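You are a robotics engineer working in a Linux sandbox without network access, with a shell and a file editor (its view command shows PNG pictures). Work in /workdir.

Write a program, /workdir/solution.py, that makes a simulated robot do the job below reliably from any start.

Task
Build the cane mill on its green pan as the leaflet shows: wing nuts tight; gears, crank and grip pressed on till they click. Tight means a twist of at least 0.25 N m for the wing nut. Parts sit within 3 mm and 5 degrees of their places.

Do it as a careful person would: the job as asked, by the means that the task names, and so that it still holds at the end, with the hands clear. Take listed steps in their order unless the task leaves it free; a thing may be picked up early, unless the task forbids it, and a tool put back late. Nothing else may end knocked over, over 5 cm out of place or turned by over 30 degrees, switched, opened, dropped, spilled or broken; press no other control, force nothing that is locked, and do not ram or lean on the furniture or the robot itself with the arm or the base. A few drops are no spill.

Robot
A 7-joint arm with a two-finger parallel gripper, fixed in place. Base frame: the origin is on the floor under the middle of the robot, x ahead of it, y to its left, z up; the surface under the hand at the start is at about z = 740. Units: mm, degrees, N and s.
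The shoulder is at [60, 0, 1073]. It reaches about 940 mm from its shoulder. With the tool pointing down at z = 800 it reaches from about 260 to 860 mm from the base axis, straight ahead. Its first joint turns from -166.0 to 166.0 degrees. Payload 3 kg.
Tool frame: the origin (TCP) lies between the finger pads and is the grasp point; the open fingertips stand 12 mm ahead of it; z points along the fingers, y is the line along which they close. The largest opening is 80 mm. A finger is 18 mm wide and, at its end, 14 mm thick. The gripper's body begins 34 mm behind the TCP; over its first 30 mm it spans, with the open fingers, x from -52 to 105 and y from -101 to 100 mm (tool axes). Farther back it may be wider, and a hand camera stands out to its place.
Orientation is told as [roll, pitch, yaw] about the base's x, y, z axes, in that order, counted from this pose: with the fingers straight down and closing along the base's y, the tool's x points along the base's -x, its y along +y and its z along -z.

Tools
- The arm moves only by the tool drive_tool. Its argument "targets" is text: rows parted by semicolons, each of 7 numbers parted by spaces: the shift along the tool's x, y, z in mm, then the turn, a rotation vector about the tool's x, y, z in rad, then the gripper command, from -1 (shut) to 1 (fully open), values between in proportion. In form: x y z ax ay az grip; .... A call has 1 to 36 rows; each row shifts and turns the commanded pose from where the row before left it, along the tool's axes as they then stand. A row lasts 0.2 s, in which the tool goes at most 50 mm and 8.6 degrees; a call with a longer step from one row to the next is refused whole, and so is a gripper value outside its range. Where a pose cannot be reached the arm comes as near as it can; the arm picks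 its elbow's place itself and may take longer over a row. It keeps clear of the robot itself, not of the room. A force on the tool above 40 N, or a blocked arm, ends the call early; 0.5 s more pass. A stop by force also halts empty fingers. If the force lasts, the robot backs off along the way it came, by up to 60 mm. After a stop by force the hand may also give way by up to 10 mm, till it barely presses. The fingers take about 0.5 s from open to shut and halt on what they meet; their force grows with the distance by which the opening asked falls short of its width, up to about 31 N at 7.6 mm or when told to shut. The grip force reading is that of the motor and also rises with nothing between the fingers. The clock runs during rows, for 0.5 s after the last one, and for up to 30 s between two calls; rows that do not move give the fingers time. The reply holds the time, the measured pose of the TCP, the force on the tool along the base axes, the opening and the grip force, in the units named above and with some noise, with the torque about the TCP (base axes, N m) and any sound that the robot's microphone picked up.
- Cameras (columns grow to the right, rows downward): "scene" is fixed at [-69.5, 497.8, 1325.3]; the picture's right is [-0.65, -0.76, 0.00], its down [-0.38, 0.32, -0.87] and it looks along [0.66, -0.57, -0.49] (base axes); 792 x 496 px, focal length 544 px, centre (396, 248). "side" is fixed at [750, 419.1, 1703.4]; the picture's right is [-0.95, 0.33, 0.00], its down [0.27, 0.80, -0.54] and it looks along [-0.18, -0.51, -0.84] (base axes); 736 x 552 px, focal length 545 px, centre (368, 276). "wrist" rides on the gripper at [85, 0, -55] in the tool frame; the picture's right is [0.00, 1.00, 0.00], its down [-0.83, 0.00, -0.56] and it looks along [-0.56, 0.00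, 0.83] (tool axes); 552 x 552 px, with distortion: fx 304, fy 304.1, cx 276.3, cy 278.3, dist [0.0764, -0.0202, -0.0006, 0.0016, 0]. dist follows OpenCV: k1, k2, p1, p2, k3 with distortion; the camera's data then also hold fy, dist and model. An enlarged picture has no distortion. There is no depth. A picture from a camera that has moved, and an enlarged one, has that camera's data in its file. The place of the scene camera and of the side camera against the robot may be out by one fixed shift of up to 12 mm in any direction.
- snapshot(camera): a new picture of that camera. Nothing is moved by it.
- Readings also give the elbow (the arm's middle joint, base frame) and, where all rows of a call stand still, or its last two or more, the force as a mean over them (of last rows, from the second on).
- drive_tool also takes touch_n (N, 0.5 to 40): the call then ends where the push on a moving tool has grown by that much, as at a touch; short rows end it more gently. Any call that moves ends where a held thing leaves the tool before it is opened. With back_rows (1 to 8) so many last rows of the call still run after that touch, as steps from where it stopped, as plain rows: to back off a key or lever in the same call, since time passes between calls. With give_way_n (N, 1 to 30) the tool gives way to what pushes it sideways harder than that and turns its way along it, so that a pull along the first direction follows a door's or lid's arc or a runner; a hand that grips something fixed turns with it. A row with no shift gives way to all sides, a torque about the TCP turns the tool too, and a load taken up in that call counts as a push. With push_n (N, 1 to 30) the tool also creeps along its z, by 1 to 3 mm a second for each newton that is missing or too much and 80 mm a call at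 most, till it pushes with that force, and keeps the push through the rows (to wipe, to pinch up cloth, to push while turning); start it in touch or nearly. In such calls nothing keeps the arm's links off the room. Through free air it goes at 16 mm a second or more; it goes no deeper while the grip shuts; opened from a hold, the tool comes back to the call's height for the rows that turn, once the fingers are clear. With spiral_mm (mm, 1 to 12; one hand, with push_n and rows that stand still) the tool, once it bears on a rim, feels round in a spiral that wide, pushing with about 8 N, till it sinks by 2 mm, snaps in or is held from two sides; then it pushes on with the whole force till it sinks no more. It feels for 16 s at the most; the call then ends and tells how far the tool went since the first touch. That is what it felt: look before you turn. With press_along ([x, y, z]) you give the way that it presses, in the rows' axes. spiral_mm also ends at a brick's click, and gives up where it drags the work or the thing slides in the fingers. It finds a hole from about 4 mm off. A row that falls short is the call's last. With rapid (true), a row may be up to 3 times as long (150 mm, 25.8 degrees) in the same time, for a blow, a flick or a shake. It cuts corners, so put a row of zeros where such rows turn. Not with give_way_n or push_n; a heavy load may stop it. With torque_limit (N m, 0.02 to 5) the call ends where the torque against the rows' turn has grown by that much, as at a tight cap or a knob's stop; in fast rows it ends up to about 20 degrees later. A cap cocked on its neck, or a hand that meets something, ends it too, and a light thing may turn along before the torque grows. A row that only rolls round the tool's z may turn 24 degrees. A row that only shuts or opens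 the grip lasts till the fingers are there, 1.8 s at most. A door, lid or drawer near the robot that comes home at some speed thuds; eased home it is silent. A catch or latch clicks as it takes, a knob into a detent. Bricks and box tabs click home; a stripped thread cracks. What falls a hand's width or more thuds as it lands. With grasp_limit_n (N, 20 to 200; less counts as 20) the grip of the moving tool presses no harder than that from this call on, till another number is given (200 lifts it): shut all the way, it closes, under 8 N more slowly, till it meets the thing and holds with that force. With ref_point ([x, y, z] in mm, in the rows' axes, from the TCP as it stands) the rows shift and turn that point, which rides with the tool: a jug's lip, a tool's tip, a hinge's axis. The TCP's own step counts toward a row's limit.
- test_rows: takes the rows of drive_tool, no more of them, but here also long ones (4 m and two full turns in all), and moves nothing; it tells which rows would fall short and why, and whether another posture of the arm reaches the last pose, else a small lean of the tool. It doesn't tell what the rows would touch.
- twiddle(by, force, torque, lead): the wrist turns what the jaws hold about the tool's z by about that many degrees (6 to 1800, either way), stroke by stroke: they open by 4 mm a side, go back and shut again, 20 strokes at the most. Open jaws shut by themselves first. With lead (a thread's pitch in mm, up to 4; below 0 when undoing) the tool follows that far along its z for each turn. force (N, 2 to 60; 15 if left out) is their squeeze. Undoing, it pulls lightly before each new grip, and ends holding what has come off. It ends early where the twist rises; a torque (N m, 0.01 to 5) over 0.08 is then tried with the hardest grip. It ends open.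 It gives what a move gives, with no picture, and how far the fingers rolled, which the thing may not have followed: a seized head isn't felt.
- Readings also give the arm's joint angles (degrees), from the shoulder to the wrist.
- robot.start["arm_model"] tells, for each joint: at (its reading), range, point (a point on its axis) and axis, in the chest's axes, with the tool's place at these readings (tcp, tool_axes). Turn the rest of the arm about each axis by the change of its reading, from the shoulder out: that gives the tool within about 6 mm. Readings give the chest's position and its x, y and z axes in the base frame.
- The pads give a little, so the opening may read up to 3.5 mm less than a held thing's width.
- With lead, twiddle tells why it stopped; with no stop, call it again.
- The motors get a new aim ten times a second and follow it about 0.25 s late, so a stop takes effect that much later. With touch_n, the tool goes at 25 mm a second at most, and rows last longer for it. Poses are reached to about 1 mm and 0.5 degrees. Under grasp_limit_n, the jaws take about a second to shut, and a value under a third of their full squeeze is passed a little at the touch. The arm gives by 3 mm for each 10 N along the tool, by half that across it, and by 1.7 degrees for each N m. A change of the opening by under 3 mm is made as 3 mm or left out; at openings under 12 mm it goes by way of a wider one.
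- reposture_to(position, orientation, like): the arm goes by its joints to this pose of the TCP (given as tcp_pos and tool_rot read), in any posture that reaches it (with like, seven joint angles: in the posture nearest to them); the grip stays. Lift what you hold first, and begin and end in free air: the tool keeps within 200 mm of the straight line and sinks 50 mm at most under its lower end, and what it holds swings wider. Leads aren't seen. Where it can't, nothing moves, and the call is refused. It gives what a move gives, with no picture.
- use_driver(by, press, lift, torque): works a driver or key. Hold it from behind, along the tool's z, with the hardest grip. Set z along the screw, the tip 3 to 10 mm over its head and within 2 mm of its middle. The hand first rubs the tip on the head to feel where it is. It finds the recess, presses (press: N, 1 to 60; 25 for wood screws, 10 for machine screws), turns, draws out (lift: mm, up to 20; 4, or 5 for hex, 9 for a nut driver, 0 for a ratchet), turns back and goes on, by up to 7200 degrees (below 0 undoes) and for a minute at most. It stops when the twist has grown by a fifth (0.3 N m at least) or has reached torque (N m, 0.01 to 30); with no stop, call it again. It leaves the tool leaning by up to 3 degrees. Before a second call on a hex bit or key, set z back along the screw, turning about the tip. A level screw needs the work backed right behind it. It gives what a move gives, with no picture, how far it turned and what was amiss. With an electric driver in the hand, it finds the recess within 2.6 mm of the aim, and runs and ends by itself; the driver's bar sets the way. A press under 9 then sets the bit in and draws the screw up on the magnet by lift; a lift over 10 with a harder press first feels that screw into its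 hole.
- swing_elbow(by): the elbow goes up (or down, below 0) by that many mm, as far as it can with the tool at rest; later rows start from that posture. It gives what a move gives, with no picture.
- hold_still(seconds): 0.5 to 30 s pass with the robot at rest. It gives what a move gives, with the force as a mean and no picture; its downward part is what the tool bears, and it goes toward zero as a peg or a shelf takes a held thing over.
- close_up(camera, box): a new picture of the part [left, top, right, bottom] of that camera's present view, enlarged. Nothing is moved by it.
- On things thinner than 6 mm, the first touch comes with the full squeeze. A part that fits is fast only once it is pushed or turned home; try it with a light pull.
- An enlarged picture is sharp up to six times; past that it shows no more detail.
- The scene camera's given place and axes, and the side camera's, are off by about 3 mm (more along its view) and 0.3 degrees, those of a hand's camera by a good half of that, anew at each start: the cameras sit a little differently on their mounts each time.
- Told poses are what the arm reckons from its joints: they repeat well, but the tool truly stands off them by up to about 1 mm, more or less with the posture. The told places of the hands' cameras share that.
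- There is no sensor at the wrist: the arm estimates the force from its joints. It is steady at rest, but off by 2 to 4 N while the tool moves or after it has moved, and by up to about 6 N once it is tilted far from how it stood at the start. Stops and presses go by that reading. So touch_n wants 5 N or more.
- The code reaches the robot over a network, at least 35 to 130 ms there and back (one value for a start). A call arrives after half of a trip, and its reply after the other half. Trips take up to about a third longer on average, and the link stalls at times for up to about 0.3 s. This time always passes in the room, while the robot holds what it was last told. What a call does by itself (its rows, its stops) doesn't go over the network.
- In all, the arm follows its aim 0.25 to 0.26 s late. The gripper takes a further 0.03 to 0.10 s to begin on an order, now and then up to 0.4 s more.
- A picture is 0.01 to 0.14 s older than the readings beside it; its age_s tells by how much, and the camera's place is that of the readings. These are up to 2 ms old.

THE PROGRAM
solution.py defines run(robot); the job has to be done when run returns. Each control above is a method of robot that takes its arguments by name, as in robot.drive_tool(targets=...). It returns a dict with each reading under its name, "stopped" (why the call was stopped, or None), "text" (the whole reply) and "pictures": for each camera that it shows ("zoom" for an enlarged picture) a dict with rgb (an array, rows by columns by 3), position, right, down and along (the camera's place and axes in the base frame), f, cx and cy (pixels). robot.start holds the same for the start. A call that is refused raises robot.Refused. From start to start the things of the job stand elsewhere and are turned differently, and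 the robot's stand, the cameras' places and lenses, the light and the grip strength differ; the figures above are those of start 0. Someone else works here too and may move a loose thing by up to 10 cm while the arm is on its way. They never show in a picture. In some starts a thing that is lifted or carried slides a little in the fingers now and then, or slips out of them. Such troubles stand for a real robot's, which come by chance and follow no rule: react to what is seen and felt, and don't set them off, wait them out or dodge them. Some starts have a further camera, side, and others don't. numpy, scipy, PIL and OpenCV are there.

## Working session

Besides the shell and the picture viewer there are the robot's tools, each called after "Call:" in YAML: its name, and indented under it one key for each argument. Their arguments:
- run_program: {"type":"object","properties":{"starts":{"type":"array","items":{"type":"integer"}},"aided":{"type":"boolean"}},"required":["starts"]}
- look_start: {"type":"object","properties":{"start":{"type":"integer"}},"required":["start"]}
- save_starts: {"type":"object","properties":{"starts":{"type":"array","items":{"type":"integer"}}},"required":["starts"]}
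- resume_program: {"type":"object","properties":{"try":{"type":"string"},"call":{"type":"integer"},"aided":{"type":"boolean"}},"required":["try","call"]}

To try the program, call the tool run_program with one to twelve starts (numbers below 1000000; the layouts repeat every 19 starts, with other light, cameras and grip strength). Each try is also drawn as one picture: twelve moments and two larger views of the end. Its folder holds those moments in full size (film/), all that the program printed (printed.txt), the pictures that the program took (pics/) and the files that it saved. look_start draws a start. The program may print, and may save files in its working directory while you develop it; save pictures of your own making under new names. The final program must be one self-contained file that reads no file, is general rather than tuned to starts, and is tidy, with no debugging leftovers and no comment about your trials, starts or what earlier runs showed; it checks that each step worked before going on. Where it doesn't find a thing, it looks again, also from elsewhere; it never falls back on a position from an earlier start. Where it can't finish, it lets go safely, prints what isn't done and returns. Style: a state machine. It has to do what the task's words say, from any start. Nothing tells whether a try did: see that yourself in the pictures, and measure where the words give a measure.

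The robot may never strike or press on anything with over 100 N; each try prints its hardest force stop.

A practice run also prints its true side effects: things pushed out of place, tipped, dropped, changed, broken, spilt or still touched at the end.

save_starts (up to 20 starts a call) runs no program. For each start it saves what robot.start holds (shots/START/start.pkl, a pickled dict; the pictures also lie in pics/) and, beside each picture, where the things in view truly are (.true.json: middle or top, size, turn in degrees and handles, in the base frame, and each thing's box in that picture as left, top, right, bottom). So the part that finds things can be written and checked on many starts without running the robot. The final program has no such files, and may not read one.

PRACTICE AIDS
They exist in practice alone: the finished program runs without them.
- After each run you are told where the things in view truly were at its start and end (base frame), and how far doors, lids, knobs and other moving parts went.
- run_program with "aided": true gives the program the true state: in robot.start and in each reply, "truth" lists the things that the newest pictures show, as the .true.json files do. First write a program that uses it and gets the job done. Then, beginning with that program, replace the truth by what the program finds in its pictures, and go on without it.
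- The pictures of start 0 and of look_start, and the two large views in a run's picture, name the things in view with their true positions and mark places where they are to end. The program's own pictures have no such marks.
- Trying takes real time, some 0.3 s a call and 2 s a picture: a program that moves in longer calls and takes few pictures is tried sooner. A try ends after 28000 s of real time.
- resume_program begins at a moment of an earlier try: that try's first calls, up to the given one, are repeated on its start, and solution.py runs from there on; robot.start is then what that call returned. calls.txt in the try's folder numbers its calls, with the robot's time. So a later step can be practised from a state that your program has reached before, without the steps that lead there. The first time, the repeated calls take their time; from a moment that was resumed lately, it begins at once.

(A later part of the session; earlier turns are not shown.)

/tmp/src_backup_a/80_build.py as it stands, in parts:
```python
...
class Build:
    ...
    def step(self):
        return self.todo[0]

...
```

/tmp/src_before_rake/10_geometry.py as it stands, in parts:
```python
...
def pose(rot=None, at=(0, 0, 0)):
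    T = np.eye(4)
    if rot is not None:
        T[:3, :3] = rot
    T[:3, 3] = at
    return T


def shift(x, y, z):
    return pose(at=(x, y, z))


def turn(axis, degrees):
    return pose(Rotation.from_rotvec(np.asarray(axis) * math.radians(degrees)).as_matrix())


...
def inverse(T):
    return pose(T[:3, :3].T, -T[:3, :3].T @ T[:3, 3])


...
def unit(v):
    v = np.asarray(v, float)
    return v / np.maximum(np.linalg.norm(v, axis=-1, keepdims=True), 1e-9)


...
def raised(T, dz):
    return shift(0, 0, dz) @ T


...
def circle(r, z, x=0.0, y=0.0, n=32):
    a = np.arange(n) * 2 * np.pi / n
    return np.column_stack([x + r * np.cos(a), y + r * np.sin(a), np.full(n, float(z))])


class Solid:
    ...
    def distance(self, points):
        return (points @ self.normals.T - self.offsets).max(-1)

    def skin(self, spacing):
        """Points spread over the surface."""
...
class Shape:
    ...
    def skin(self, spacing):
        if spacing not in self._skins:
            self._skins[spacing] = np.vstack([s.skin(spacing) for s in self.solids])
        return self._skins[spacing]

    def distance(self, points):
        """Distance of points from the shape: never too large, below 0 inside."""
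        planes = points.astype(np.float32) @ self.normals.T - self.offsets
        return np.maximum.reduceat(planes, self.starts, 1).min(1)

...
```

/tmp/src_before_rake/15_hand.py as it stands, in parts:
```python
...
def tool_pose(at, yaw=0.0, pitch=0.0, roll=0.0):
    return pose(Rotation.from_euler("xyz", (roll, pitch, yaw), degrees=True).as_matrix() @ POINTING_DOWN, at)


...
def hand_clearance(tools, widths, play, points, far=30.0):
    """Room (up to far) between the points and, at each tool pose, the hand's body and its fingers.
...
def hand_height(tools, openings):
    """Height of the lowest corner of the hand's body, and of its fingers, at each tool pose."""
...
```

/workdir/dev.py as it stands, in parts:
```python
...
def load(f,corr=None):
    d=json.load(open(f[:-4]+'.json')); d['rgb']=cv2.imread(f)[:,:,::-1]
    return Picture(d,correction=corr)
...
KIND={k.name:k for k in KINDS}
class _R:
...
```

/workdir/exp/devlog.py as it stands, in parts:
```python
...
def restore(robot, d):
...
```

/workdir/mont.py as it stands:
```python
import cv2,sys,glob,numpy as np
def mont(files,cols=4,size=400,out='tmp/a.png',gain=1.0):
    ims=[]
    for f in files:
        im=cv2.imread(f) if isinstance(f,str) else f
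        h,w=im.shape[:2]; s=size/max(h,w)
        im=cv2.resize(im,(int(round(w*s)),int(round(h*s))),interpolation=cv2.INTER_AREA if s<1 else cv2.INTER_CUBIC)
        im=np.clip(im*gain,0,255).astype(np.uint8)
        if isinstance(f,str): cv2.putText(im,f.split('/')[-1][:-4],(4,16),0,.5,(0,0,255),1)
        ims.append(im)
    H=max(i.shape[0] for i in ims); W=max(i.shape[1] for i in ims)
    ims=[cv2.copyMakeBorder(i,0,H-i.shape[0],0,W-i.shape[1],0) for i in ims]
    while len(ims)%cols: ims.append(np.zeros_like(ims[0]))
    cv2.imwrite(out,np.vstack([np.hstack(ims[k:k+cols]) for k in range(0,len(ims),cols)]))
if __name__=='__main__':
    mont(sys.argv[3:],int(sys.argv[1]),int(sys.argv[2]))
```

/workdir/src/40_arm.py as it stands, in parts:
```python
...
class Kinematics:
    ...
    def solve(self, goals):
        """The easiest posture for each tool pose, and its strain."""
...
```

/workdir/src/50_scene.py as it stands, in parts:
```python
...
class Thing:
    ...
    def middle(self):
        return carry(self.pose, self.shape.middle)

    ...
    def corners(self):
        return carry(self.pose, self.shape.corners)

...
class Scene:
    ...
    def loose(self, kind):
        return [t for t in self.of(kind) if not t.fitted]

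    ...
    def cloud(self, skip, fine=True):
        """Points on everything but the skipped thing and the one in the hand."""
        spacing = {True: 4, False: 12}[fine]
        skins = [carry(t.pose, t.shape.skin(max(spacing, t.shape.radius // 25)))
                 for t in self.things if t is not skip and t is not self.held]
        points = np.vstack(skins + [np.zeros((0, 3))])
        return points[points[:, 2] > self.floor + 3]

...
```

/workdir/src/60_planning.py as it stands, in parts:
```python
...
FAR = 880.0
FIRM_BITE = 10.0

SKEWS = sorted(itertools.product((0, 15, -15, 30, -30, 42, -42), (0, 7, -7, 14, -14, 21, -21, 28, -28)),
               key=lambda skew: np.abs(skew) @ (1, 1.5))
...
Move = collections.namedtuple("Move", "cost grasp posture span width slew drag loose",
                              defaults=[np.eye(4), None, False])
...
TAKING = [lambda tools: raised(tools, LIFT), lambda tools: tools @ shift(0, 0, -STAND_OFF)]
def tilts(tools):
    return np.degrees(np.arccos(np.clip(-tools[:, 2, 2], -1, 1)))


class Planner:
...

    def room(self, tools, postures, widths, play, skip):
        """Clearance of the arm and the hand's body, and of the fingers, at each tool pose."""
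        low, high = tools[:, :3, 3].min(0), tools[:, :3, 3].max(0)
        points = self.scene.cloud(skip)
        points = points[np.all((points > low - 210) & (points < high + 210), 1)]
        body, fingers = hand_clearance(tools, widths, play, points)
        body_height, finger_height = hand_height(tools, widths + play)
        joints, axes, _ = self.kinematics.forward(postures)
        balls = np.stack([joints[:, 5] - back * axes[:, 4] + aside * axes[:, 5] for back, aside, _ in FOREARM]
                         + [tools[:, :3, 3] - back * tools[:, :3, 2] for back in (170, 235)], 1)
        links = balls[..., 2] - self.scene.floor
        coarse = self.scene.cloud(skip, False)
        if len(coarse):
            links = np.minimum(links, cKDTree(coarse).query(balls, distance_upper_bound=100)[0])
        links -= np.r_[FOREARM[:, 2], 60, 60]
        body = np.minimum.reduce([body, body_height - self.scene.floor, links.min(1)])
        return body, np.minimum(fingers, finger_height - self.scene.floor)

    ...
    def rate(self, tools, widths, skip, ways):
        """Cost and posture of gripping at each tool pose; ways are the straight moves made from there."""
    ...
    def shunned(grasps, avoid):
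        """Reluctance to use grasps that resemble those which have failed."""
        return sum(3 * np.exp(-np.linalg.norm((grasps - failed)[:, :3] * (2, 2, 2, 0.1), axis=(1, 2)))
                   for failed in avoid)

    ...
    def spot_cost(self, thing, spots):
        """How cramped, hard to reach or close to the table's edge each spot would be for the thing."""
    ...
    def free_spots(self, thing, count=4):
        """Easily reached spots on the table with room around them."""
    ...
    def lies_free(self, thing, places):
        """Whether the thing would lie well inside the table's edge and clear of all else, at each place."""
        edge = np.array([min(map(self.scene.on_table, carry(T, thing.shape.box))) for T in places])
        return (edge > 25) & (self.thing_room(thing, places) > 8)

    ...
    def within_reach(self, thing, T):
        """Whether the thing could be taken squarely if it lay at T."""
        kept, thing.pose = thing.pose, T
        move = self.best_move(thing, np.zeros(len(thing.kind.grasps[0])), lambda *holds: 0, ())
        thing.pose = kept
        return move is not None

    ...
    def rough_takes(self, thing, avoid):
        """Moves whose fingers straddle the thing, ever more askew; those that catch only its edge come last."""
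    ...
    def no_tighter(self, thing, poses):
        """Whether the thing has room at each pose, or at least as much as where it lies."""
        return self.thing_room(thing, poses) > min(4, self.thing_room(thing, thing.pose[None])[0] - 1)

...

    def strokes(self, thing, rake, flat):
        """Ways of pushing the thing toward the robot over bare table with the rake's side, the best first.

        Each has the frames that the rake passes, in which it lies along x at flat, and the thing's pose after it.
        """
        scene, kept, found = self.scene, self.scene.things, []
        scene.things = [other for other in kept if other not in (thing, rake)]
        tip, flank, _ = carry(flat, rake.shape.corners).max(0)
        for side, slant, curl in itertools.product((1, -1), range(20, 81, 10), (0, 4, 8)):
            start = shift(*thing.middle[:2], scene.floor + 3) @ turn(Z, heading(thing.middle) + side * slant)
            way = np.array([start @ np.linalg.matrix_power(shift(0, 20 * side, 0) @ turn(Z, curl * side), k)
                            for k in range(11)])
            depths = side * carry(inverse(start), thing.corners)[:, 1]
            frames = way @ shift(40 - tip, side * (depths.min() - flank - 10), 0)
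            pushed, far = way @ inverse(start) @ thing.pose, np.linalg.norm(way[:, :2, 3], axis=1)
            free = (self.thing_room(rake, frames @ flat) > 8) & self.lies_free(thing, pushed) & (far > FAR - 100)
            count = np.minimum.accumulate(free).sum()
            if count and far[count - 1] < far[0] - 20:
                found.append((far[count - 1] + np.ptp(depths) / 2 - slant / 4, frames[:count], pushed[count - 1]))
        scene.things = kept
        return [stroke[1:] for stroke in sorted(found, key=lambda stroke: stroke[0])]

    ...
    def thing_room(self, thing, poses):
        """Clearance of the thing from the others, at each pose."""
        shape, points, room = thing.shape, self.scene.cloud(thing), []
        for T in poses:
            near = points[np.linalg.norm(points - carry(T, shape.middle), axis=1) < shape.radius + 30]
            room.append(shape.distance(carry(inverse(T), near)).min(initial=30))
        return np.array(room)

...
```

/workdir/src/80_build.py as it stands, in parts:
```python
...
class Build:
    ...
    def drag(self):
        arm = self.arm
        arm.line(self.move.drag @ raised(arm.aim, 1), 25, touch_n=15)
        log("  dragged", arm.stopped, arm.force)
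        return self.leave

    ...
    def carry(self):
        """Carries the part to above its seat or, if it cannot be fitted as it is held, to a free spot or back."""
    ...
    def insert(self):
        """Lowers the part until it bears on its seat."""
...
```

```bash
cd /workdir; cat src/40_arm.py; sed -n 1,200p src/10_geometry.py
```

```text
# ---------------------------------------------------------------- the arm

class Kinematics:
    """The arm's joints, worked for many poses at once."""

    def __init__(self, start):
        model = start["arm_model"]
        chest = pose(np.array(start["chest axes"], float).T, start["chest position"])
        self.rest = np.radians(model["at"])
        self.low, self.high = np.radians(model["range"]).T
        self.points = carry(chest, model["point"])
        self.axes = unit(np.array(model["axis"]) @ chest[:3, :3].T)
        self.tool = chest @ pose(np.array(model["tool_axes"]).T, model["tcp"])

    def forward(self, q):
        """The points and axes of the joints, and the tool's pose."""
        R, p = np.tile(np.eye(3), (len(q), 1, 1)), np.zeros((len(q), 3))
        points, axes = [], []
        for point, axis, by in zip(self.points, self.axes, (q - self.rest).T):
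            points.append(R @ point + p)
            axes.append(R @ axis)
            K = np.cross(np.eye(3), axis)
            R = R @ (np.eye(3) + np.sin(by)[:, None, None] * K + (1 - np.cos(by))[:, None, None] * (K @ K))
            p = points[-1] - R @ point
        T = np.tile(np.eye(4), (len(q), 1, 1))
        T[:, :3, :3], T[:, :3, 3] = R @ self.tool[:3, :3], R @ self.tool[:3, 3] + p
        return np.stack(points, 1), np.stack(axes, 1), T

    def _converge(self, goals, q, pull, rounds=40):
        """Joint angles near q for the goals, whether they reach them, and how freely the tool moves there."""
        q, lever = q.copy(), 200.0
        middle, half = (self.low + self.high)[:6] / 2, (self.high - self.low)[:6] / 2
        for i in range(rounds):
            points, axes, T = self.forward(q)
            pointing = T[:, :3, 2]
            error = np.hstack([goals[:, :3, 3] - T[:, :3, 3], lever * (goals[:, :3, 2] - pointing)])
            J = np.concatenate([np.cross(axes, T[:, None, :3, 3] - points),
                                lever * np.cross(axes, pointing[:, None])], 2)[:, :6]
            normal = J @ J.transpose(0, 2, 1)
            drift = -0.4 * ((q[:, :6] - middle) / half) ** 9 - q[:, :6] * (0, 0, 0.3, 0, 0.05, 0)
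            drift *= pull * (i < rounds - 10)
            left = error - np.einsum("nij,ni->nj", J, drift)
            damping = (20 + 0.1 * np.sum(error ** 2, 1))[:, None, None] * np.eye(6)
            step = drift + np.linalg.solve(normal + damping, J @ left[..., None])[..., 0]
            q[:, :6] = np.clip(q[:, :6] + np.clip(step, -0.3, 0.3), self.low[:6], self.high[:6])
        roll = np.arctan2(np.sum(goals[:, :3, 0] * T[:, :3, 1], 1), np.sum(goals[:, :3, 0] * T[:, :3, 0], 1))
        centre = (self.low[6] + self.high[6]) / 2
        q[:, 6] = centre + (q[:, 6] + roll - centre + np.pi) % (2 * np.pi) - np.pi
        return q, np.linalg.norm(error, axis=1) < 1.0, np.sqrt(np.abs(np.linalg.eigvalsh(normal)[:, 1]))

    def _strain(self, q, reached, freedom):
        """How awkward each posture is; infinite where it is of no use."""
        margin = np.degrees(np.minimum(q - self.low, self.high - q)).min(1)
        strain = (np.abs(q[:, 2]) + 0.3 * np.abs(q[:, 4]) + np.maximum(0, 20 - margin) / 10
                  + np.maximum(0, 70 - freedom) / 25)
        return np.where(reached & (margin > 4) & (q[:, 3] > math.radians(31)), strain, np.inf)

    def solve(self, goals):
        """The easiest posture for each tool pose, and its strain."""
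        goals = np.asarray(goals).reshape(-1, 4, 4)
        seeds = np.radians([[0, 20, 0, 105, 0, 55, 0], [-20, 20, 30, 105, 70, 60, 0], [20, 20, -30, 105, -70, 60, 0]])
        q = np.tile(seeds, (len(goals), 1))
        q[:, 0] += np.repeat(np.arctan2(goals[:, 1, 3], goals[:, 0, 3] - self.points[0, 0]), len(seeds))
        q, reached, freedom = self._converge(np.repeat(goals, len(seeds), 0), q, 1.0)
        strain = self._strain(q, reached, freedom).reshape(len(goals), -1)
        best = strain.argmin(1)
        return q[np.arange(len(goals)) * len(seeds) + best], strain.min(1)

    @staticmethod
    def track(postures, coarseness=1):
        """The postures passed on the way through the given ones, in steps that move the hand only a little."""
        track = [postures[0][None]]
        for a, b in zip(postures[:-1], postures[1:]):
            count = int(np.abs((b - a) * (900, 900, 600, 600, 400, 400, 330)).sum() / (20 * coarseness)) + 2
            track.append(a + np.linspace(0, 1, count)[1:, None] * (b - a))
        return np.vstack(track)

    def follow(self, goals, q, leap=1.2):
        """The postures that the arm passes into from q on a short straight way, and their strain."""
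        after, reached, freedom = self._converge(np.asarray(goals).reshape(-1, 4, 4), q, 0.2, 24)
        return after, self._strain(after, reached & (np.abs(after - q).max(1) < leap), freedom)


class Arm:
    """The robot's controls, worked in poses, and what it last read."""

    def __init__(self, robot):
        self.robot = robot
        self.kinematics = Kinematics(robot.start)
        self.correction = np.eye(4)
        self.asked, self.sounds = OPEN, ""
        self._read(robot.start)
        self.lens = robot.start["pictures"]["wrist"]
        self.mount = inverse(self.tool) @ Picture(self.lens).told

    def _read(self, reply, aim=None):
        self.reply, self.stopped = reply, reply.get("stopped")
        self.tool = tool_pose(reply["tcp_pos"], *reply["tool_rot"][::-1])
        self.posture = np.radians(reply["joint angles"])
        self.opening = reply["grip_width"]
        self.sounds += f" {reply.get('heard', '')}"
        self.force, self.torque = np.array(reply["contact_force"]), np.array(reply["ft_torque"])
        distance, degrees = (np.inf, np.inf) if aim is None or self.stopped else gap(aim, self.tool)
        self.aim = aim if distance < 1.3 and degrees < 0.8 else self.tool
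        return distance < 4 and degrees < 2

    @property
    def clicked(self):
        """Whether something has clicked home, and not popped off again, since the sounds were cleared."""
        return self.sounds.rfind("snap") > self.sounds.rfind("pop")

    def drive(self, poses, **options):
        """Runs one row for each pose; tells whether the tool got to the last."""
        steps = [unscrew(inverse(a) @ b) for a, b in zip([self.aim] + poses[:-1], poses)]
        rows = "; ".join(" ".join(f"{v:.4f}" for v in (*step, self.asked / 40 - 1)) for step in steps)
        return self._read(self.robot.drive_tool(targets=rows, **options), poses[-1])

    def line(self, goal, speed=150.0, **options):
        """Moves the tool straight to the goal (speed in mm/s); tells whether it got there."""
        distance, degrees = gap(self.aim, goal)
        count = int(max(distance / (0.2 * speed), degrees / 8)) + 1
        start, spin = self.aim, unscrew(inverse(self.aim) @ goal)[3:]
        poses = [pose((start @ screw(np.r_[0, 0, 0, t * spin]))[:3, :3], (1 - t) * start[:3, 3] + t * goal[:3, 3])
                 for t in np.arange(1, count + 1) / count]
        return all(self.drive(poses[i:i + 36], **options) for i in range(0, count, 36))

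    def roll(self, degrees, pace=20.0, sink=0.0, **options):
        """Turns the tool about its own axis (pace in degrees a row); tells whether it got all the way."""
        count = math.ceil(abs(degrees) / pace)
        return self.drive([self.aim @ turn(Z, t * degrees) @ shift(0, 0, t * sink)
                            for t in np.arange(1, count + 1) / count], **options)

    def stay(self, rows=2, **options):
        return self.drive([self.aim] * rows, **options)

    def grip(self, opening):
        self.asked = float(np.clip(opening, 0, OPEN))
        self.stay(1)

    def repose(self, goal, posture):
        """Takes the tool along the way on which the joints turn evenly to the posture; tells whether it got there."""
        fine, way = self.kinematics.forward(self.kinematics.track([self.posture, posture], 0.3))[2], [self.aim]
        for T, following in zip(fine, [*fine[1:], goal]):
            distance, degrees = gap(way[-1], following)
            if distance > 44 or degrees > 8:
                way.append(T)
        way.append(goal)
        arrived = all(self.drive(way[i:i + 36]) for i in range(1, len(way), 36))
        if self.stopped or arrived and np.abs(self.posture - posture).max() < math.radians(10):
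            return arrived
        log("  posture", arrived, np.degrees(self.posture), np.degrees(posture), gap(self.tool, goal))
        angles = Rotation.from_matrix(goal[:3, :3] @ POINTING_DOWN).as_euler("xyz", degrees=True)
        try:
            return self._read(self.robot.reposture_to(position=goal[:3, 3].tolist(), orientation=angles.tolist(),
                                                      like=np.degrees(posture).tolist()), goal)
        except self.robot.Refused:
            return arrived

    def photo(self, points=None):
        """A picture from the hand's camera: all it sees, or enlarged around the points.

        The camera's place is reckoned from the tool's, so that what is seen and where the hand goes agree.
        """
        size = self.lens["rgb"].shape[0]
        corner, side = np.zeros(2), size
        if points is not None:
            local = carry(inverse(self.tool @ self.mount), points)
            flat = np.clip(local[:, :2] / np.maximum(local[:, 2:], 5), -1, 1)
            spread = np.sum(flat ** 2, 1, keepdims=True)
            flat *= 1 + self.lens["dist"][0] * spread + self.lens["dist"][1] * spread ** 2
            pixels = np.clip(flat * self.lens["f"] + (self.lens["cx"], self.lens["cy"]), 0, size)
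            side = int(np.clip(np.ptp(pixels, axis=0).max() * 1.15 + 24, size / 6, size))
            corner = np.clip((pixels.min(0) + pixels.max(0) - side) / 2, 0, size - side)
        reply = self.robot.close_up(camera="wrist", box=[int(v) for v in (*corner, *(corner + side))])
        data = dict(reply["pictures"]["zoom"], position=(self.tool @ self.mount)[:3, 3])
        return Picture(data, self.tool, self.opening, self.correction)
"""Builds the small cane mill on its green pan, in the order of the leaflet.

Poses are 4 x 4 matrices; units are mm, degrees, N and s.
"""
import collections
import functools
import itertools
import math

import cv2
import numpy as np
from scipy.spatial import cKDTree
from scipy.spatial.transform import Rotation

TABLE_Z = 740.0
X, Y, Z = np.eye(3)


# ---------------------------------------------------------------- poses

def pose(rot=None, at=(0, 0, 0)):
    T = np.eye(4)
    if rot is not None:
        T[:3, :3] = rot
    T[:3, 3] = at
    return T


def shift(x, y, z):
    return pose(at=(x, y, z))


def turn(axis, degrees):
    return pose(Rotation.from_rotvec(np.asarray(axis) * math.radians(degrees)).as_matrix())


def screw(v):
    """Pose from a shift (mm) and a rotation vector (rad)."""
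    return pose(Rotation.from_rotvec(v[3:]).as_matrix(), v[:3])


def unscrew(T):
    return np.r_[T[:3, 3], Rotation.from_matrix(T[:3, :3]).as_rotvec()]


def inverse(T):
    return pose(T[:3, :3].T, -T[:3, :3].T @ T[:3, 3])


def carry(T, points):
    return np.asarray(points) @ T[:3, :3].T + T[:3, 3]


def unit(v):
    v = np.asarray(v, float)
    return v / np.maximum(np.linalg.norm(v, axis=-1, keepdims=True), 1e-9)


def heading(v):
    return math.degrees(math.atan2(v[1], v[0]))


def wrap(degrees, period=360.0):
    return (degrees + period / 2) % period - period / 2


def angle(a, b):
    return math.degrees(math.acos(np.clip(unit(a) @ unit(b), -1, 1)))


def raised(T, dz):
    return shift(0, 0, dz) @ T


def about(point, T):
    """The turn T, made about a point instead of the origin."""
    return pose(at=point) @ T @ pose(at=-np.asarray(point))


def swing(a, b):
    """The least turn that takes direction a to direction b."""
    return turn(unit(np.cross(a, b)), angle(a, b))


def gap(A, B):
    """Distance and angle between two poses."""
    v = unscrew(inverse(A) @ B)
    return np.linalg.norm(v[:3]), math.degrees(np.linalg.norm(v[3:]))


# ---------------------------------------------------------------- shapes

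TABLE, RED, PALE, GREEN, BRASS, GREY, OTHER = range(7)


def circle(r, z, x=0.0, y=0.0, n=32):
    a = np.arange(n) * 2 * np.pi / n
    return np.column_stack([x + r * np.cos(a), y + r * np.sin(a), np.full(n, float(z))])


class Solid:
    """A convex body stretched over rings of corners that run anticlockwise."""

    def __init__(self, colour, rings, place=np.eye(4), outline=True):
        self.colour, self.outline = colour, outline
        self.rings = v = carry(place, np.array(rings, float))
        w = np.roll(v, -1, 1)
        sides = unit(np.cross(w[:-1] + w[1:] - v[:-1] - v[1:], v[1:] + w[1:] - v[:-1] - w[:-1]))
        cap = np.broadcast_to(place[:3, 2], (1,) + v.shape[1:])
        faces = np.concatenate([-cap, sides, cap])
        rims = np.stack([v, w, faces[:-1], faces[1:]], 2)
        seams = np.stack([v[:-1], v[1:], np.roll(sides, 1, 1), sides], 2)
        self.edges = np.concatenate([rims.reshape(-1, 4, 3), seams.reshape(-1, 4, 3)])
        self.normals = np.vstack([sides.reshape(-1, 3), -cap[0, :1], cap[0, :1]])
        self.corners = v.reshape(-1, 3)
        self.offsets = (self.corners @ self.normals.T).max(0)

    def distance(self, points):
        return (points @ self.normals.T - self.offsets).max(-1)

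    def skin(self, spacing):
        """Points spread over the surface."""
        v, middle = self.rings, self.rings.mean(1, keepdims=True)
        rings = [middle[0] + 0 * v[0], *v, middle[-1] + 0 * v[-1]]
        points = []
        for a, b in zip(rings[:-1], rings[1:]):
            for t in np.linspace(0, 1, int(np.linalg.norm(b - a, axis=1).max() / spacing) + 2):
                ring = a + t * (b - a)
                step = np.roll(ring, -1, 0) - ring
                s = np.linspace(0, 1, int(np.linalg.norm(step, axis=1).max() / spacing) + 2)
                points.append((ring + s[:, None, None] * step).reshape(-1, 3))
        points = np.vstack(points)
        return points[np.unique(np.round(points / (0.7 * spacing)), axis=0, return_index=True)[1]]


def lathe(colour, profile, x=0.0, y=0.0, n=32, **more):
    return Solid(colour, [circle(r, z, x, y, n) for r, z in profile], **more)


def prism(colour, polygon, z0, z1, **more):
    return Solid(colour, [[(x, y, z) for x, y in polygon] for z in (z0, z1)], **more)


def block(colour, x0, x1, y0, y1, z0, z1, **more):
    return prism(colour, [(x0, y0), (x1, y0), (x1, y1), (x0, y1)], z0, z1, **more)


def rim(r, z, x=0.0, y=0.0, facing=1.0):
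    """The edge of a hole or a mark on a level face."""
    v = circle(r, z, x, y)
    normal = np.broadcast_to(facing * Z, v.shape)
    return np.stack([v, np.roll(v, -1, 0), normal, normal], 1)


class Shape:
    """A rigid thing made of convex solids, with the edges that a picture can show of it."""

    def __init__(self, solids, rims=(), spacing=2.0):
        self.solids = solids
        self.normals = np.vstack([s.normals for s in solids]).astype(np.float32)
        self.offsets = np.concatenate([s.offsets for s in solids]).astype(np.float32)
        self.starts = np.cumsum([0] + [len(s.offsets) for s in solids[:-1]])
        self.corners = np.vstack([s.corners for s in solids])
        low, high = self.corners.min(0), self.corners.max(0)
        self.middle, self.size = (low + high) / 2, high - low
        self.box = np.array(list(itertools.product(*zip(low, high))))
        self.radius = np.linalg.norm(self.corners - self.middle, axis=1).max()
        found = [self._sample(s.edges, spacing, s) for s in solids if s.outline]
        found += [self._sample(r, spacing, None) for r in rims]
        if found:
            self.points, self.tangents, self.left, self.right, self.sharp = (
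                np.concatenate(column) for column in zip(*found))
        self._skins = {}

    def _sample(self, edges, spacing, solid):
        count = (np.linalg.norm(edges[:, 1] - edges[:, 0], axis=1) / spacing + 0.863).astype(int)
        count = np.maximum(count, 1)
        a, b, left, right = np.repeat(edges, count, 0).transpose(1, 0, 2)
        t = np.concatenate([(np.arange(n) + 0.5) / n for n in count])
        points = a + t[:, None] * (b - a)
        keep = np.ones(len(points), bool)
        for other in self.solids:
            if solid is not None and other is not solid and other.colour == solid.colour:
                keep &= other.distance(points) > 0.05
        sharp = (np.sum(left * right, 1) < 0.75) | (solid is None)
        return points[keep], unit(b - a)[keep], left[keep], right[keep], sharp[keep]

    def skin(self, spacing):
        if spacing not in self._skins:
            self._skins[spacing] = np.vstack([s.skin(spacing) for s in self.solids])
        return self._skins[spacing]

    def distance(self, points):
        """Distance of points from the shape: never too large, below 0 inside."""
        planes = points.astype(np.float32) @ self.normals.T - self.offsets
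        return np.maximum.reduceat(planes, self.starts, 1).min(1)

    def hides(self, points, eye):
        """Which of the points lie behind the shape, seen from the eye."""
        rays = eye - points
```

```bash
cd /workdir; cat > /tmp/lodge.py <<'E'
import sys; sys.path.insert(0,'/tmp'); from plan import *
from dev import _R
import dev
def choose_state(run,kind):
    for f in sorted(glob.glob(run+'/states/*_choose.pkl')):
        b=restore(_R(),pickle.load(open(f,'rb')))[0]
        if b.step.kind is kind and not b.errand and b.scene.loose(kind): return b
def case(f):
    run,name,T=pickle.load(open(f,'rb')); kind=KIND[name]
    b=choose_state(run,kind); t=b.thing=b.scene.loose(kind)[0]; t.pose=T
    b.scene.things=[o for o in b.scene.things if o is t or o.fitted or t.shape.distance(carry(inverse(T),carry(o.pose,o.shape.skin(6)))).min()>2]
    return b,t
E
cat > /tmp/a5.py <<'E'
from lodge import *
for f in sorted(glob.glob('tmp/lodged_*.pkl')):
    if 'sleeve' in f: continue
    b,t=case(f)
    ms=list(itertools.islice(b.planner.rough_takes(t,[]),12))
    free=raised(t.pose,0); free=pose(at=np.r_[b.planner.free_spots(t,1)[0][:2]-t.middle[:2],0])@t.pose
    print(f[11:-4],'up',t.pose[2,:3],'top',round(t.corners[:,2].max()-b.scene.floor),'rough',len(ms),'takeable when free',b.planner.within_reach(t,free),flush=True)
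E
cd /workdir; PYTHONPATH=/tmp timeout 550 python3 /tmp/a5.py
```

```text
Traceback (most recent call last):
  File "/tmp/a5.py", line 1, in <module>
    from lodge import *
  File "/tmp/lodge.py", line 1, in <module>
    import sys; sys.path.insert(0,'/tmp'); from plan import *
                                           ^^^^^^^^^^^^^^^^^^
  File "/tmp/plan.py", line 1, in <module>
    import sys; sys.path.insert(0,'/tmp'); from c import *
                                           ^^^^^^^^^^^^^^^
  File "/tmp/c.py", line 2, in <module>
    from dev import *
  File "/workdir/dev.py", line 3, in <module>
    exec(compile(''.join(open(f).read() for f in sorted(glob.glob('/workdir/src/*.py'))+['/workdir/exp/devlog.py']),'solution_src','exec'))
    ~~~~^^^^^^^^^^^^^^^^^^^^^^^^^^^^^^^^^^^^^^^^^^^^^^^^^^^^^^^^^^^^^^^^^^^^^^^^^^^^^^^^^^^^^^^^^^^^^^^^^^^^^^^^^^^^^^^^^^^^^^^^^^^^^^^^^^^
  File "solution_src", line 10, in <module>
    if im is None: im=cv2.resize(p.rgb[:,:,::-1].copy(),None,fx=s,fy=s,interpolation=cv2.INTER_CUBIC)
    ^^^^^^
ModuleNotFoundError: No module named 'cv2'
```

```bash
cd /workdir; timeout 550 python3 /tmp/a5.py
```

```text
crank_back_1 up [-0.05 -1.    0.  ] top 30 rough 0 takeable when free True
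drive_roller_leaflet_1 up [-1. -0.  0.] top 54 rough 0 takeable when free True
side_roller_back_2 up [-1.  0.  0.] top 54 rough 0 takeable when free True
side_roller_leaflet_1 up [-1. -0.  0.] top 54 rough 2 takeable when free True
steel_gear_leaflet_3 up [-1. -0. -0.] top 62 rough 0 takeable when free True
wing_nut_back_0 up [0.29 0.96 0.  ] top 20 rough 0 takeable when free True
wing_nut_back_1 up [-0.29  0.96  0.  ] top 20 rough 0 takeable when free True
wing_nut_back_3 up [0. 1. 0.] top 20 rough 0 takeable when free True
wing_nut_end_0 up [ 0.   0.8 -0.6] top 23 rough 0 takeable when free True
wing_nut_end_1 up [0. 0. 1.] top 22 rough 0 takeable when free True
wing_nut_end_2 up [-0.29  0.96  0.  ] top 20 rough 0 takeable when free True
wing_nut_end_3 up [-0.29  0.96  0.  ] top 20 rough 0 takeable when free True
wing_nut_front_0 up [0. 1. 0.] top 20 rough 0 takeable when free True
wing_nut_front_1 up [0. 1. 0.] top 20 rough 0 takeable when free True
wing_nut_front_2 up [ 0.   0.8 -0.6] top 23 rough 0 takeable when free True
wing_nut_leaflet_0 up [-0.   0.8 -0.6] top 23 rough 0 takeable when free True
wing_nut_leaflet_2 up [ 0.   0.8 -0.6] top 23 rough 0 takeable when free True
wing_nut_leaflet_3 up [ 0.29  0.96 -0.  ] top 20 rough 0 takeable when free True
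```

```bash
cd /workdir; python3 - <<'E'
p='src/60_planning.py'; s=open(p).read()
s=s.replace("FIRM_BITE = 10.0\n","FIRM_BITE = 10.0\nSHOVE = 50.0\n")
s=s.replace('''    def strokes(self, thing, rake, flat):''','''    def shoves(self, thing):
        """Shifts that give the thing room, the best first, each with the spots from which a fingertip can make it."""
        own = carry(thing.pose, thing.shape.skin(2.5))[:, :2]
        around = np.arange(-20 - thing.shape.radius, 20 + thing.shape.radius, 4)
        spots = np.array(list(itertools.product(around, around))) + thing.middle[:2]
        gaps, nearest = cKDTree(own).query(spots)
        beside = (gaps > 11) & (gaps < 22) & (cKDTree(self.scene.cloud(thing)[:, :2]).query(spots)[0] > 10)
        spots, facing = spots[beside], unit(own[nearest] - spots)[beside]
        ways = np.array([carry(turn(Z, a), X) for a in range(0, 360, 10)])
        halfway, ends = (np.array([pose(at=length * way) for way in ways]) for length in (SHOVE / 2, SHOVE))
        cost = self.spot_cost(thing, thing.middle + SHOVE * ways)[0] - self.thing_room(thing, ends @ thing.pose)
        useful = self.no_tighter(thing, halfway @ thing.pose) & self.lies_free(thing, ends @ thing.pose)
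        for k in [k for k in np.argsort(cost) if useful[k]]:
            behind = spots[facing @ ways[k, :2] > 0.78]
            levers = np.abs((behind - thing.middle[:2]) @ (ways[k, 1], -ways[k, 0]))
            if len(behind):
                yield ends[k], behind[np.argsort(levers)[:6]]

    def shoving_move(self, thing, avoid):
        """A move that sets the shut fingers down beside the thing, and shoves it off what it lies against."""
        own = carry(thing.pose, thing.shape.skin(4))
        leans = np.array([tool_pose((0, 0, 0), yaw, pitch, roll) @ shift(0, 0, -12) for yaw in range(0, 360, 15)
                          for pitch in (0, 15, -15, 30, -30) for roll in (0, 15, -15)])
        leans[:, 2, 3] += self.scene.floor + 1 - hand_height(leans, np.full(len(leans), 8))[1]
        for shove, spots in self.shoves(thing):
            tools = np.vstack([shift(*spot, up) @ leans for spot in spots for up in (1.5, 9)])
            tools = tools[self.shunned(inverse(thing.pose) @ tools, avoid) + np.zeros(len(tools)) < 1]
            tools = tools[np.minimum(*hand_clearance(tools, np.zeros(len(tools)), 0, own, 4)) > 2]
            sunk = pose(at=0.3 * shove[:3, 3]) @ tools
            body, fingers = hand_clearance(raised(sunk, 4), np.zeros(len(tools)), 0, own, 4)
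            tools = tools[(body > 3) & (fingers == 0)]
            for stage in (0, 0.5, 1):
                passed = pose(at=stage * shove[:3, 3]) @ tools
                tools = tools[np.minimum(*self.hand_room(passed, np.zeros(len(tools)), 0, thing)) > 1.5]
            cost, postures = self.rate(tools, np.zeros(len(tools)), thing, TAKING + [lambda tools: shove @ tools])
            if np.isfinite(cost).any():
                k = (cost + tilts(tools) / 45).argmin()
                return Move(cost[k], inverse(thing.pose) @ tools[k], postures[k], 0, 0, drag=shove)
        return None

    def strokes(self, thing, rake, flat):''')
s=s.replace('''    def room(self, tools, postures, widths, play, skip):
        """Clearance of the arm and the hand's body, and of the fingers, at each tool pose."""
        low, high = tools[:, :3, 3].min(0), tools[:, :3, 3].max(0)
        points = self.scene.cloud(skip)
        points = points[np.all((points > low - 210) & (points < high + 210), 1)]
        body, fingers = hand_clearance(tools, widths, play, points)
''','''    def hand_room(self, tools, widths, play, skip):
        """Clearance of the hand's body, and of its fingers, from the things, at each tool pose."""
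        low, high = tools[:, :3, 3].min(0, initial=np.inf), tools[:, :3, 3].max(0, initial=-np.inf)
        points = self.scene.cloud(skip)
        return hand_clearance(tools, widths, play, points[np.all((points > low - 210) & (points < high + 210), 1)])

    def room(self, tools, postures, widths, play, skip):
        """Clearance of the arm and the hand's body, and of the fingers, at each tool pose."""
        body, fingers = self.hand_room(tools, widths, play, skip)
''')
open(p,'w').write(s)
E
cat > /tmp/a6.py <<'E'
from lodge import *
fs=sorted(glob.glob('tmp/lodged_*.pkl'))[int(sys.argv[1])::2]
ims=[]
for f in fs:
    b,t=case(f); t0=time.time()
    m=b.planner.shoving_move(t,[])
    if m:
        T=t.pose@m.grasp
        print(f[11:-4],'tilt',tilts(T[None]),'tip z',round(hand_height(T[None],np.zeros(1))[1][0]-b.scene.floor,1),'gain',b.planner.thing_room(t,(m.drag@t.pose)[None]),'cost',round(m.cost,1),'%.0fs'%(time.time()-t0),flush=True)
    else: print(f[11:-4],None,'%.0fs'%(time.time()-t0),flush=True)
    im=np.full((300,300,3),255,np.uint8); c=t.middle
    px=lambda p:np.round(np.column_stack([150-(p[:,1]-c[1])*1.4,150-(p[:,0]-c[0])*1.4])).astype(int)
    cl=b.scene.cloud(t)
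    for pts,col in [(cl[cl[:,2]<800],(0,0,0)),(carry(t.pose,t.shape.skin(2.5)),(0,150,0))]:
        for q in px(pts): cv2.circle(im,tuple(map(int,q)),1,col,-1)
    if m:
        box=np.array([(x,y,9.) for x in (-9,9) for y in (-15,15)])
        for S,col in ((T,(0,0,255)),(m.drag@T,(255,0,0))): cv2.polylines(im,[cv2.convexHull(px(carry(S,box)).astype(np.int32))],True,col,2)
    cv2.putText(im,f[11:-4],(4,16),0,.55,(255,0,255),2); ims.append(im)
pickle.dump(ims,open('tmp/ims%s.pkl'%sys.argv[1],'wb'))
E
(timeout 560 python3 /tmp/a6.py 0 > tmp/mc1.txt 2>&1 & timeout 560 python3 /tmp/a6.py 1 > tmp/mc2.txt 2>&1; wait); sort tmp/mc1.txt tmp/mc2.txt; python3 -c "
import pickle; from mont import mont
mont(pickle.load(open('tmp/ims0.pkl','rb'))+pickle.load(open('tmp/ims1.pkl','rb')),8,230)"
```

```text
crank_back_1 None 47s
drive_roller_leaflet_1 None 12s
side_roller_back_2 tilt [15.] tip z 11.0 gain [24.73] cost 1.2 17s
side_roller_leaflet_1 tilt [21.09] tip z 11.0 gain [8.72] cost 0.7 2s
sleeve_back_0 None 0s
sleeve_back_1 tilt [15.] tip z 10.0 gain [30.] cost 1.3 2s
sleeve_back_2 tilt [15.] tip z 10.0 gain [30.] cost 0.1 2s
sleeve_back_3 tilt [15.] tip z 10.0 gain [30.] cost 0.3 1s
sleeve_end_1 tilt [15.] tip z 10.0 gain [25.22] cost 0.2 1s
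sleeve_end_3 tilt [15.] tip z 11.0 gain [16.58] cost 0.4 2s
sleeve_front_0 tilt [0.] tip z 10.0 gain [25.34] cost 2.0 3s
sleeve_front_1 tilt [0.] tip z 10.0 gain [24.78] cost 0.1 1s
sleeve_front_2 tilt [0.] tip z 10.0 gain [25.63] cost 2.1 2s
sleeve_front_3 tilt [15.] tip z 11.0 gain [30.] cost 1.2 1s
sleeve_leaflet_1 None 5s
sleeve_leaflet_2 tilt [15.] tip z 10.0 gain [29.73] cost 0.5 1s
sleeve_leaflet_3 tilt [21.09] tip z 11.0 gain [10.79] cost 0.6 2s
steel_gear_leaflet_3 None 14s
wing_nut_back_0 tilt [21.09] tip z 11.0 gain [30.] cost 2.3 5s
wing_nut_back_1 tilt [15.] tip z 10.0 gain [30.] cost 1.2 2s
wing_nut_back_3 tilt [21.09] tip z 11.0 gain [16.84] cost 0.7 6s
wing_nut_end_0 tilt [21.09] tip z 11.0 gain [30.] cost 0.3 1s
wing_nut_end_1 None 1s
wing_nut_end_2 tilt [21.09] tip z 3.5 gain [30.] cost 1.9 1s
wing_nut_end_3 tilt [15.] tip z 10.0 gain [30.] cost 0.0 2s
wing_nut_front_0 tilt [33.23] tip z 3.4 gain [30.] cost 1.1 1s
wing_nut_front_1 tilt [21.09] tip z 11.0 gain [23.02] cost 1.8 6s
wing_nut_front_2 tilt [33.23] tip z 3.4 gain [30.] cost 0.7 1s
wing_nut_leaflet_0 None 12s
wing_nut_leaflet_2 tilt [21.09] tip z 3.5 gain [30.] cost 0.4 1s
wing_nut_leaflet_3 tilt [15.] tip z 10.0 gain [26.81] cost 1.2 1s
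```

View /workdir/tmp/a.png

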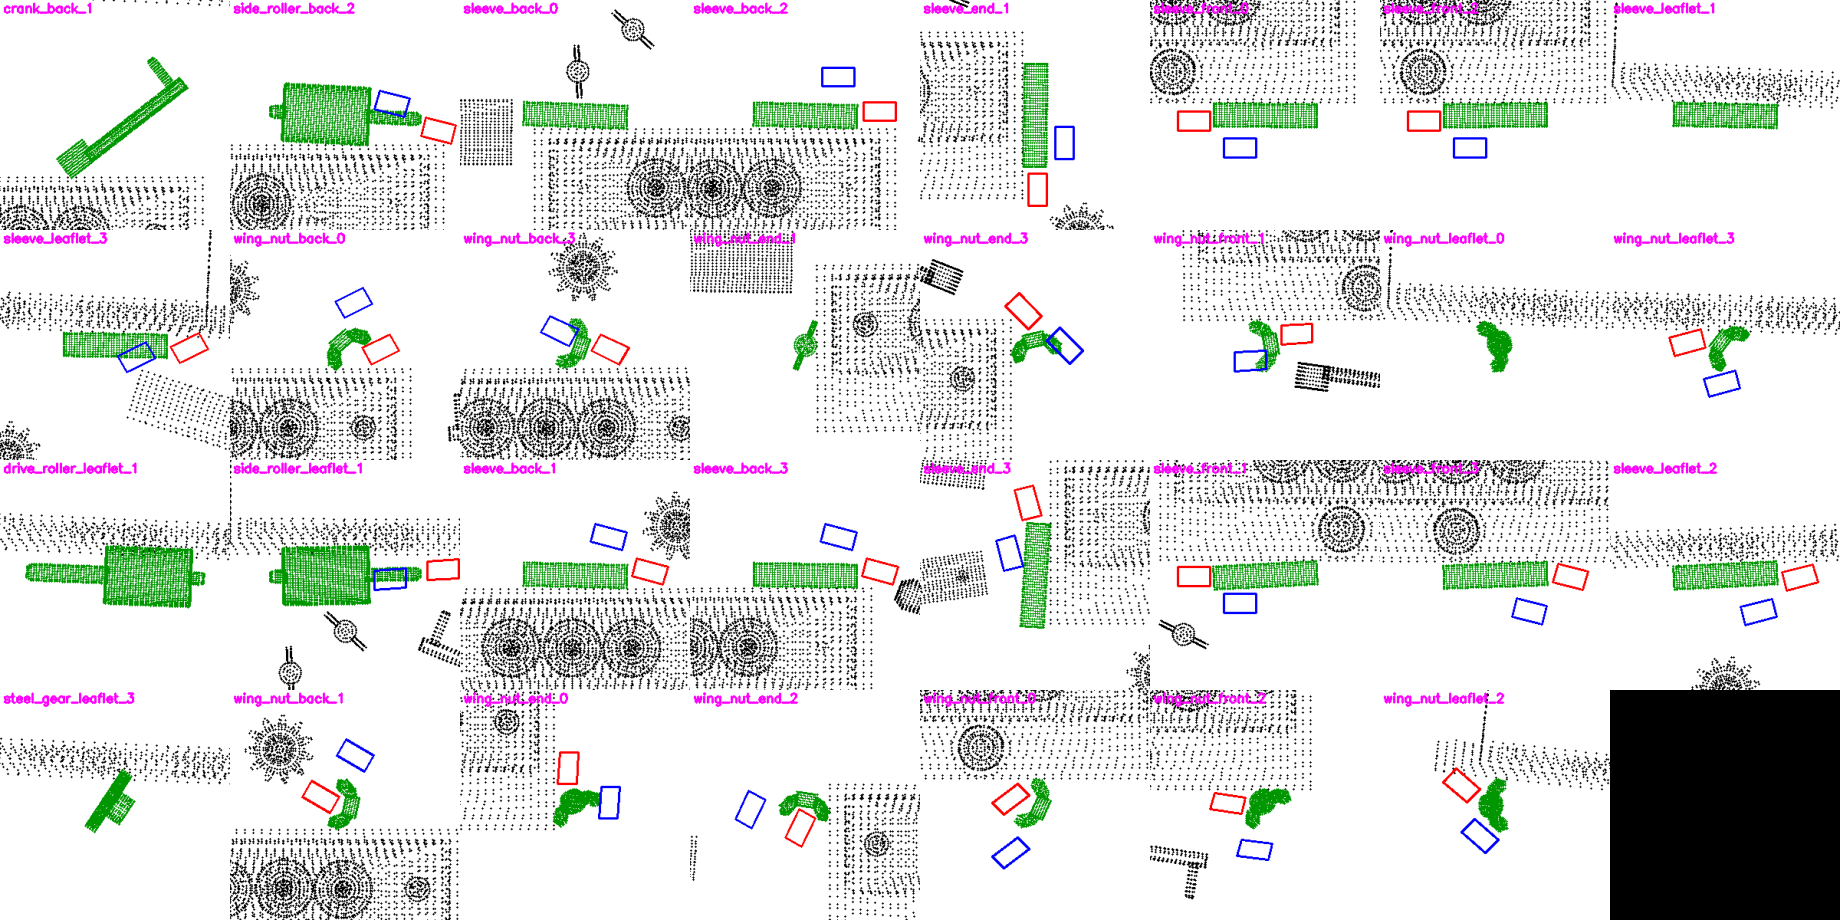

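```bash
cd /workdir; cat > /tmp/a7.py <<'E'
from lodge import *
for n in sys.argv[1:]:
    b,t=case(f'tmp/lodged_{n}.pkl'); P=b.planner; print('==',n,t.middle,round(np.linalg.norm(t.middle[:2])))
    own = carry(t.pose, t.shape.skin(4))
    leans = np.array([tool_pose((0, 0, 0), yaw, pitch, roll) @ shift(0, 0, -12) for yaw in range(0, 360, 15) for pitch in (0, 15, -15, 30, -30) for roll in (0, 15, -15)])
    leans[:, 2, 3] += b.scene.floor + 1 - hand_height(leans, np.full(len(leans), 8))[1]
    for shove,spots in itertools.islice(P.shoves(t),9):
        tools = np.vstack([shift(*spot, up) @ leans for spot in spots for up in (1.5, 9)]); c=[len(tools)]
        tools = tools[np.minimum(*hand_clearance(tools, np.zeros(len(tools)), 0, own, 4)) > 2]; c.append(len(tools))
        sunk = pose(at=0.3 * shove[:3, 3]) @ tools
        body, fingers = hand_clearance(raised(sunk, 4), np.zeros(len(tools)), 0, own, 4)
        tools = tools[(body > 3) & (fingers == 0)]; c.append(len(tools))
        for stage in (0, 0.5, 1):
            passed = pose(at=stage * shove[:3, 3]) @ tools
            tools = tools[np.minimum(*P.hand_room(passed, np.zeros(len(tools)), 0, t)) > 1.5]; c.append(len(tools))
        if len(tools): c.append(np.isfinite(P.kinematics.solve(tools)[1]).sum()); c.append(np.isfinite(P.rate(tools,np.zeros(len(tools)),t,[])[0]).sum()); c.append(np.isfinite(P.rate(tools,np.zeros(len(tools)),t,TAKING)[0]).sum())
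        print(shove[:2,3],*c)
E
(timeout 500 python3 /tmp/a7.py crank_back_1 wing_nut_end_1 sleeve_leaflet_1 > tmp/mc1.txt 2>&1 & timeout 500 python3 /tmp/a7.py drive_roller_leaflet_1 steel_gear_leaflet_3 wing_nut_leaflet_0 > tmp/mc2.txt 2>&1; wait); cat tmp/mc1.txt tmp/mc2.txt
```

```text
== crank_back_1 [ 844.77 -138.01  752.44] 856
[32.14 38.3 ] 4320 1082 1040 87 70 50 6 0 0
[25.  43.3] 4320 1114 1040 143 112 85 7 0 0
[ 25.  -43.3] 4320 2235 1779 55 55 35 4 0 0
[ 32.14 -38.3 ] 4320 983 741 13 8 2 0 0 0
[38.3  32.14] 4320 1234 1192 76 66 44 6 0 0
[17.1  46.98] 4320 1485 1283 268 225 180 14 0 0
[ 17.1  -46.98] 4320 2089 1759 78 78 68 2 0 0
[ 38.3  -32.14] 4320 1042 246 55 19 5 0 0 0
[43.3 25. ] 4320 1302 1252 59 51 27 1 0 0
== wing_nut_end_1 [612.57  80.42 752.1 ] 618
[-46.98  17.1 ] 720 586 316 2 2 2 0 0 0
== sleeve_leaflet_1 [947.12  21.27 750.87] 947
[-25.   43.3] 4320 1179 931 28 23 15 1 0 0
[-25.  -43.3] 4320 1302 1114 25 25 19 0 0 0
[-17.1   46.98] 4320 1179 1027 35 33 23 3 0 0
[-17.1  -46.98] 4320 1302 1184 33 32 30 0 0 0
[-8.68 49.24] 4320 1179 1075 39 39 39 11 0 0
== drive_roller_leaflet_1 [938.07  -1.92 766.86] 938
[-43.3 -25. ] 720 128 126 0 0 0
[-38.3   32.14] 2160 705 535 12 10 8 0 0 0
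[-38.3  -32.14] 2160 708 630 10 10 6 0 0 0
[-32.14  38.3 ] 2160 705 595 12 10 9 0 0 0
[-32.14 -38.3 ] 4320 806 780 14 10 8 0 0 0
[-25.   43.3] 4320 1157 1081 14 14 11 0 0 0
[-25.  -43.3] 4320 518 432 63 37 14 6 0 0
[-17.1   46.98] 4320 1378 1296 29 29 24 0 0 0
[-17.1  -46.98] 4320 984 975 10 10 10 0 0 0
== steel_gear_leaflet_3 [931.37 -39.82 770.86] 932
[-46.98  17.1 ] 720 123 50 0 0 0
[-46.98 -17.1 ] 4320 482 322 0 0 0
[-43.3  25. ] 2160 470 267 0 0 0
[-43.3 -25. ] 4320 482 316 0 0 0
[-38.3   32.14] 3600 951 575 9 5 1 0 0 0
[-38.3  -32.14] 4320 482 318 0 0 0
[-32.14  38.3 ] 4320 1084 834 13 12 5 0 0 0
[-32.14 -38.3 ] 4320 482 326 0 0 0
[-25.   43.3] 4320 1084 898 13 13 5 0 0 0
== wing_nut_leaflet_0 [938.34  26.21 748.42] 939
[-43.3 -25. ] 720 146 2 0 0 0
[-38.3   32.14] 1440 940 508 43 42 16 0 0 0
[-38.3  -32.14] 720 146 6 0 0 0
[-32.14  38.3 ] 3600 2460 1450 119 111 59 4 0 0
[-32.14 -38.3 ] 2880 1408 52 4 4 4 0 0 0
[-25.   43.3] 4320 2758 1908 146 143 83 12 0 0
[-25.  -43.3] 3600 2070 232 15 14 9 0 0 0
[-17.1   46.98] 4320 2758 2064 168 168 140 39 0 0
[-17.1  -46.98] 4320 2062 1026 89 82 77 3 0 0
```

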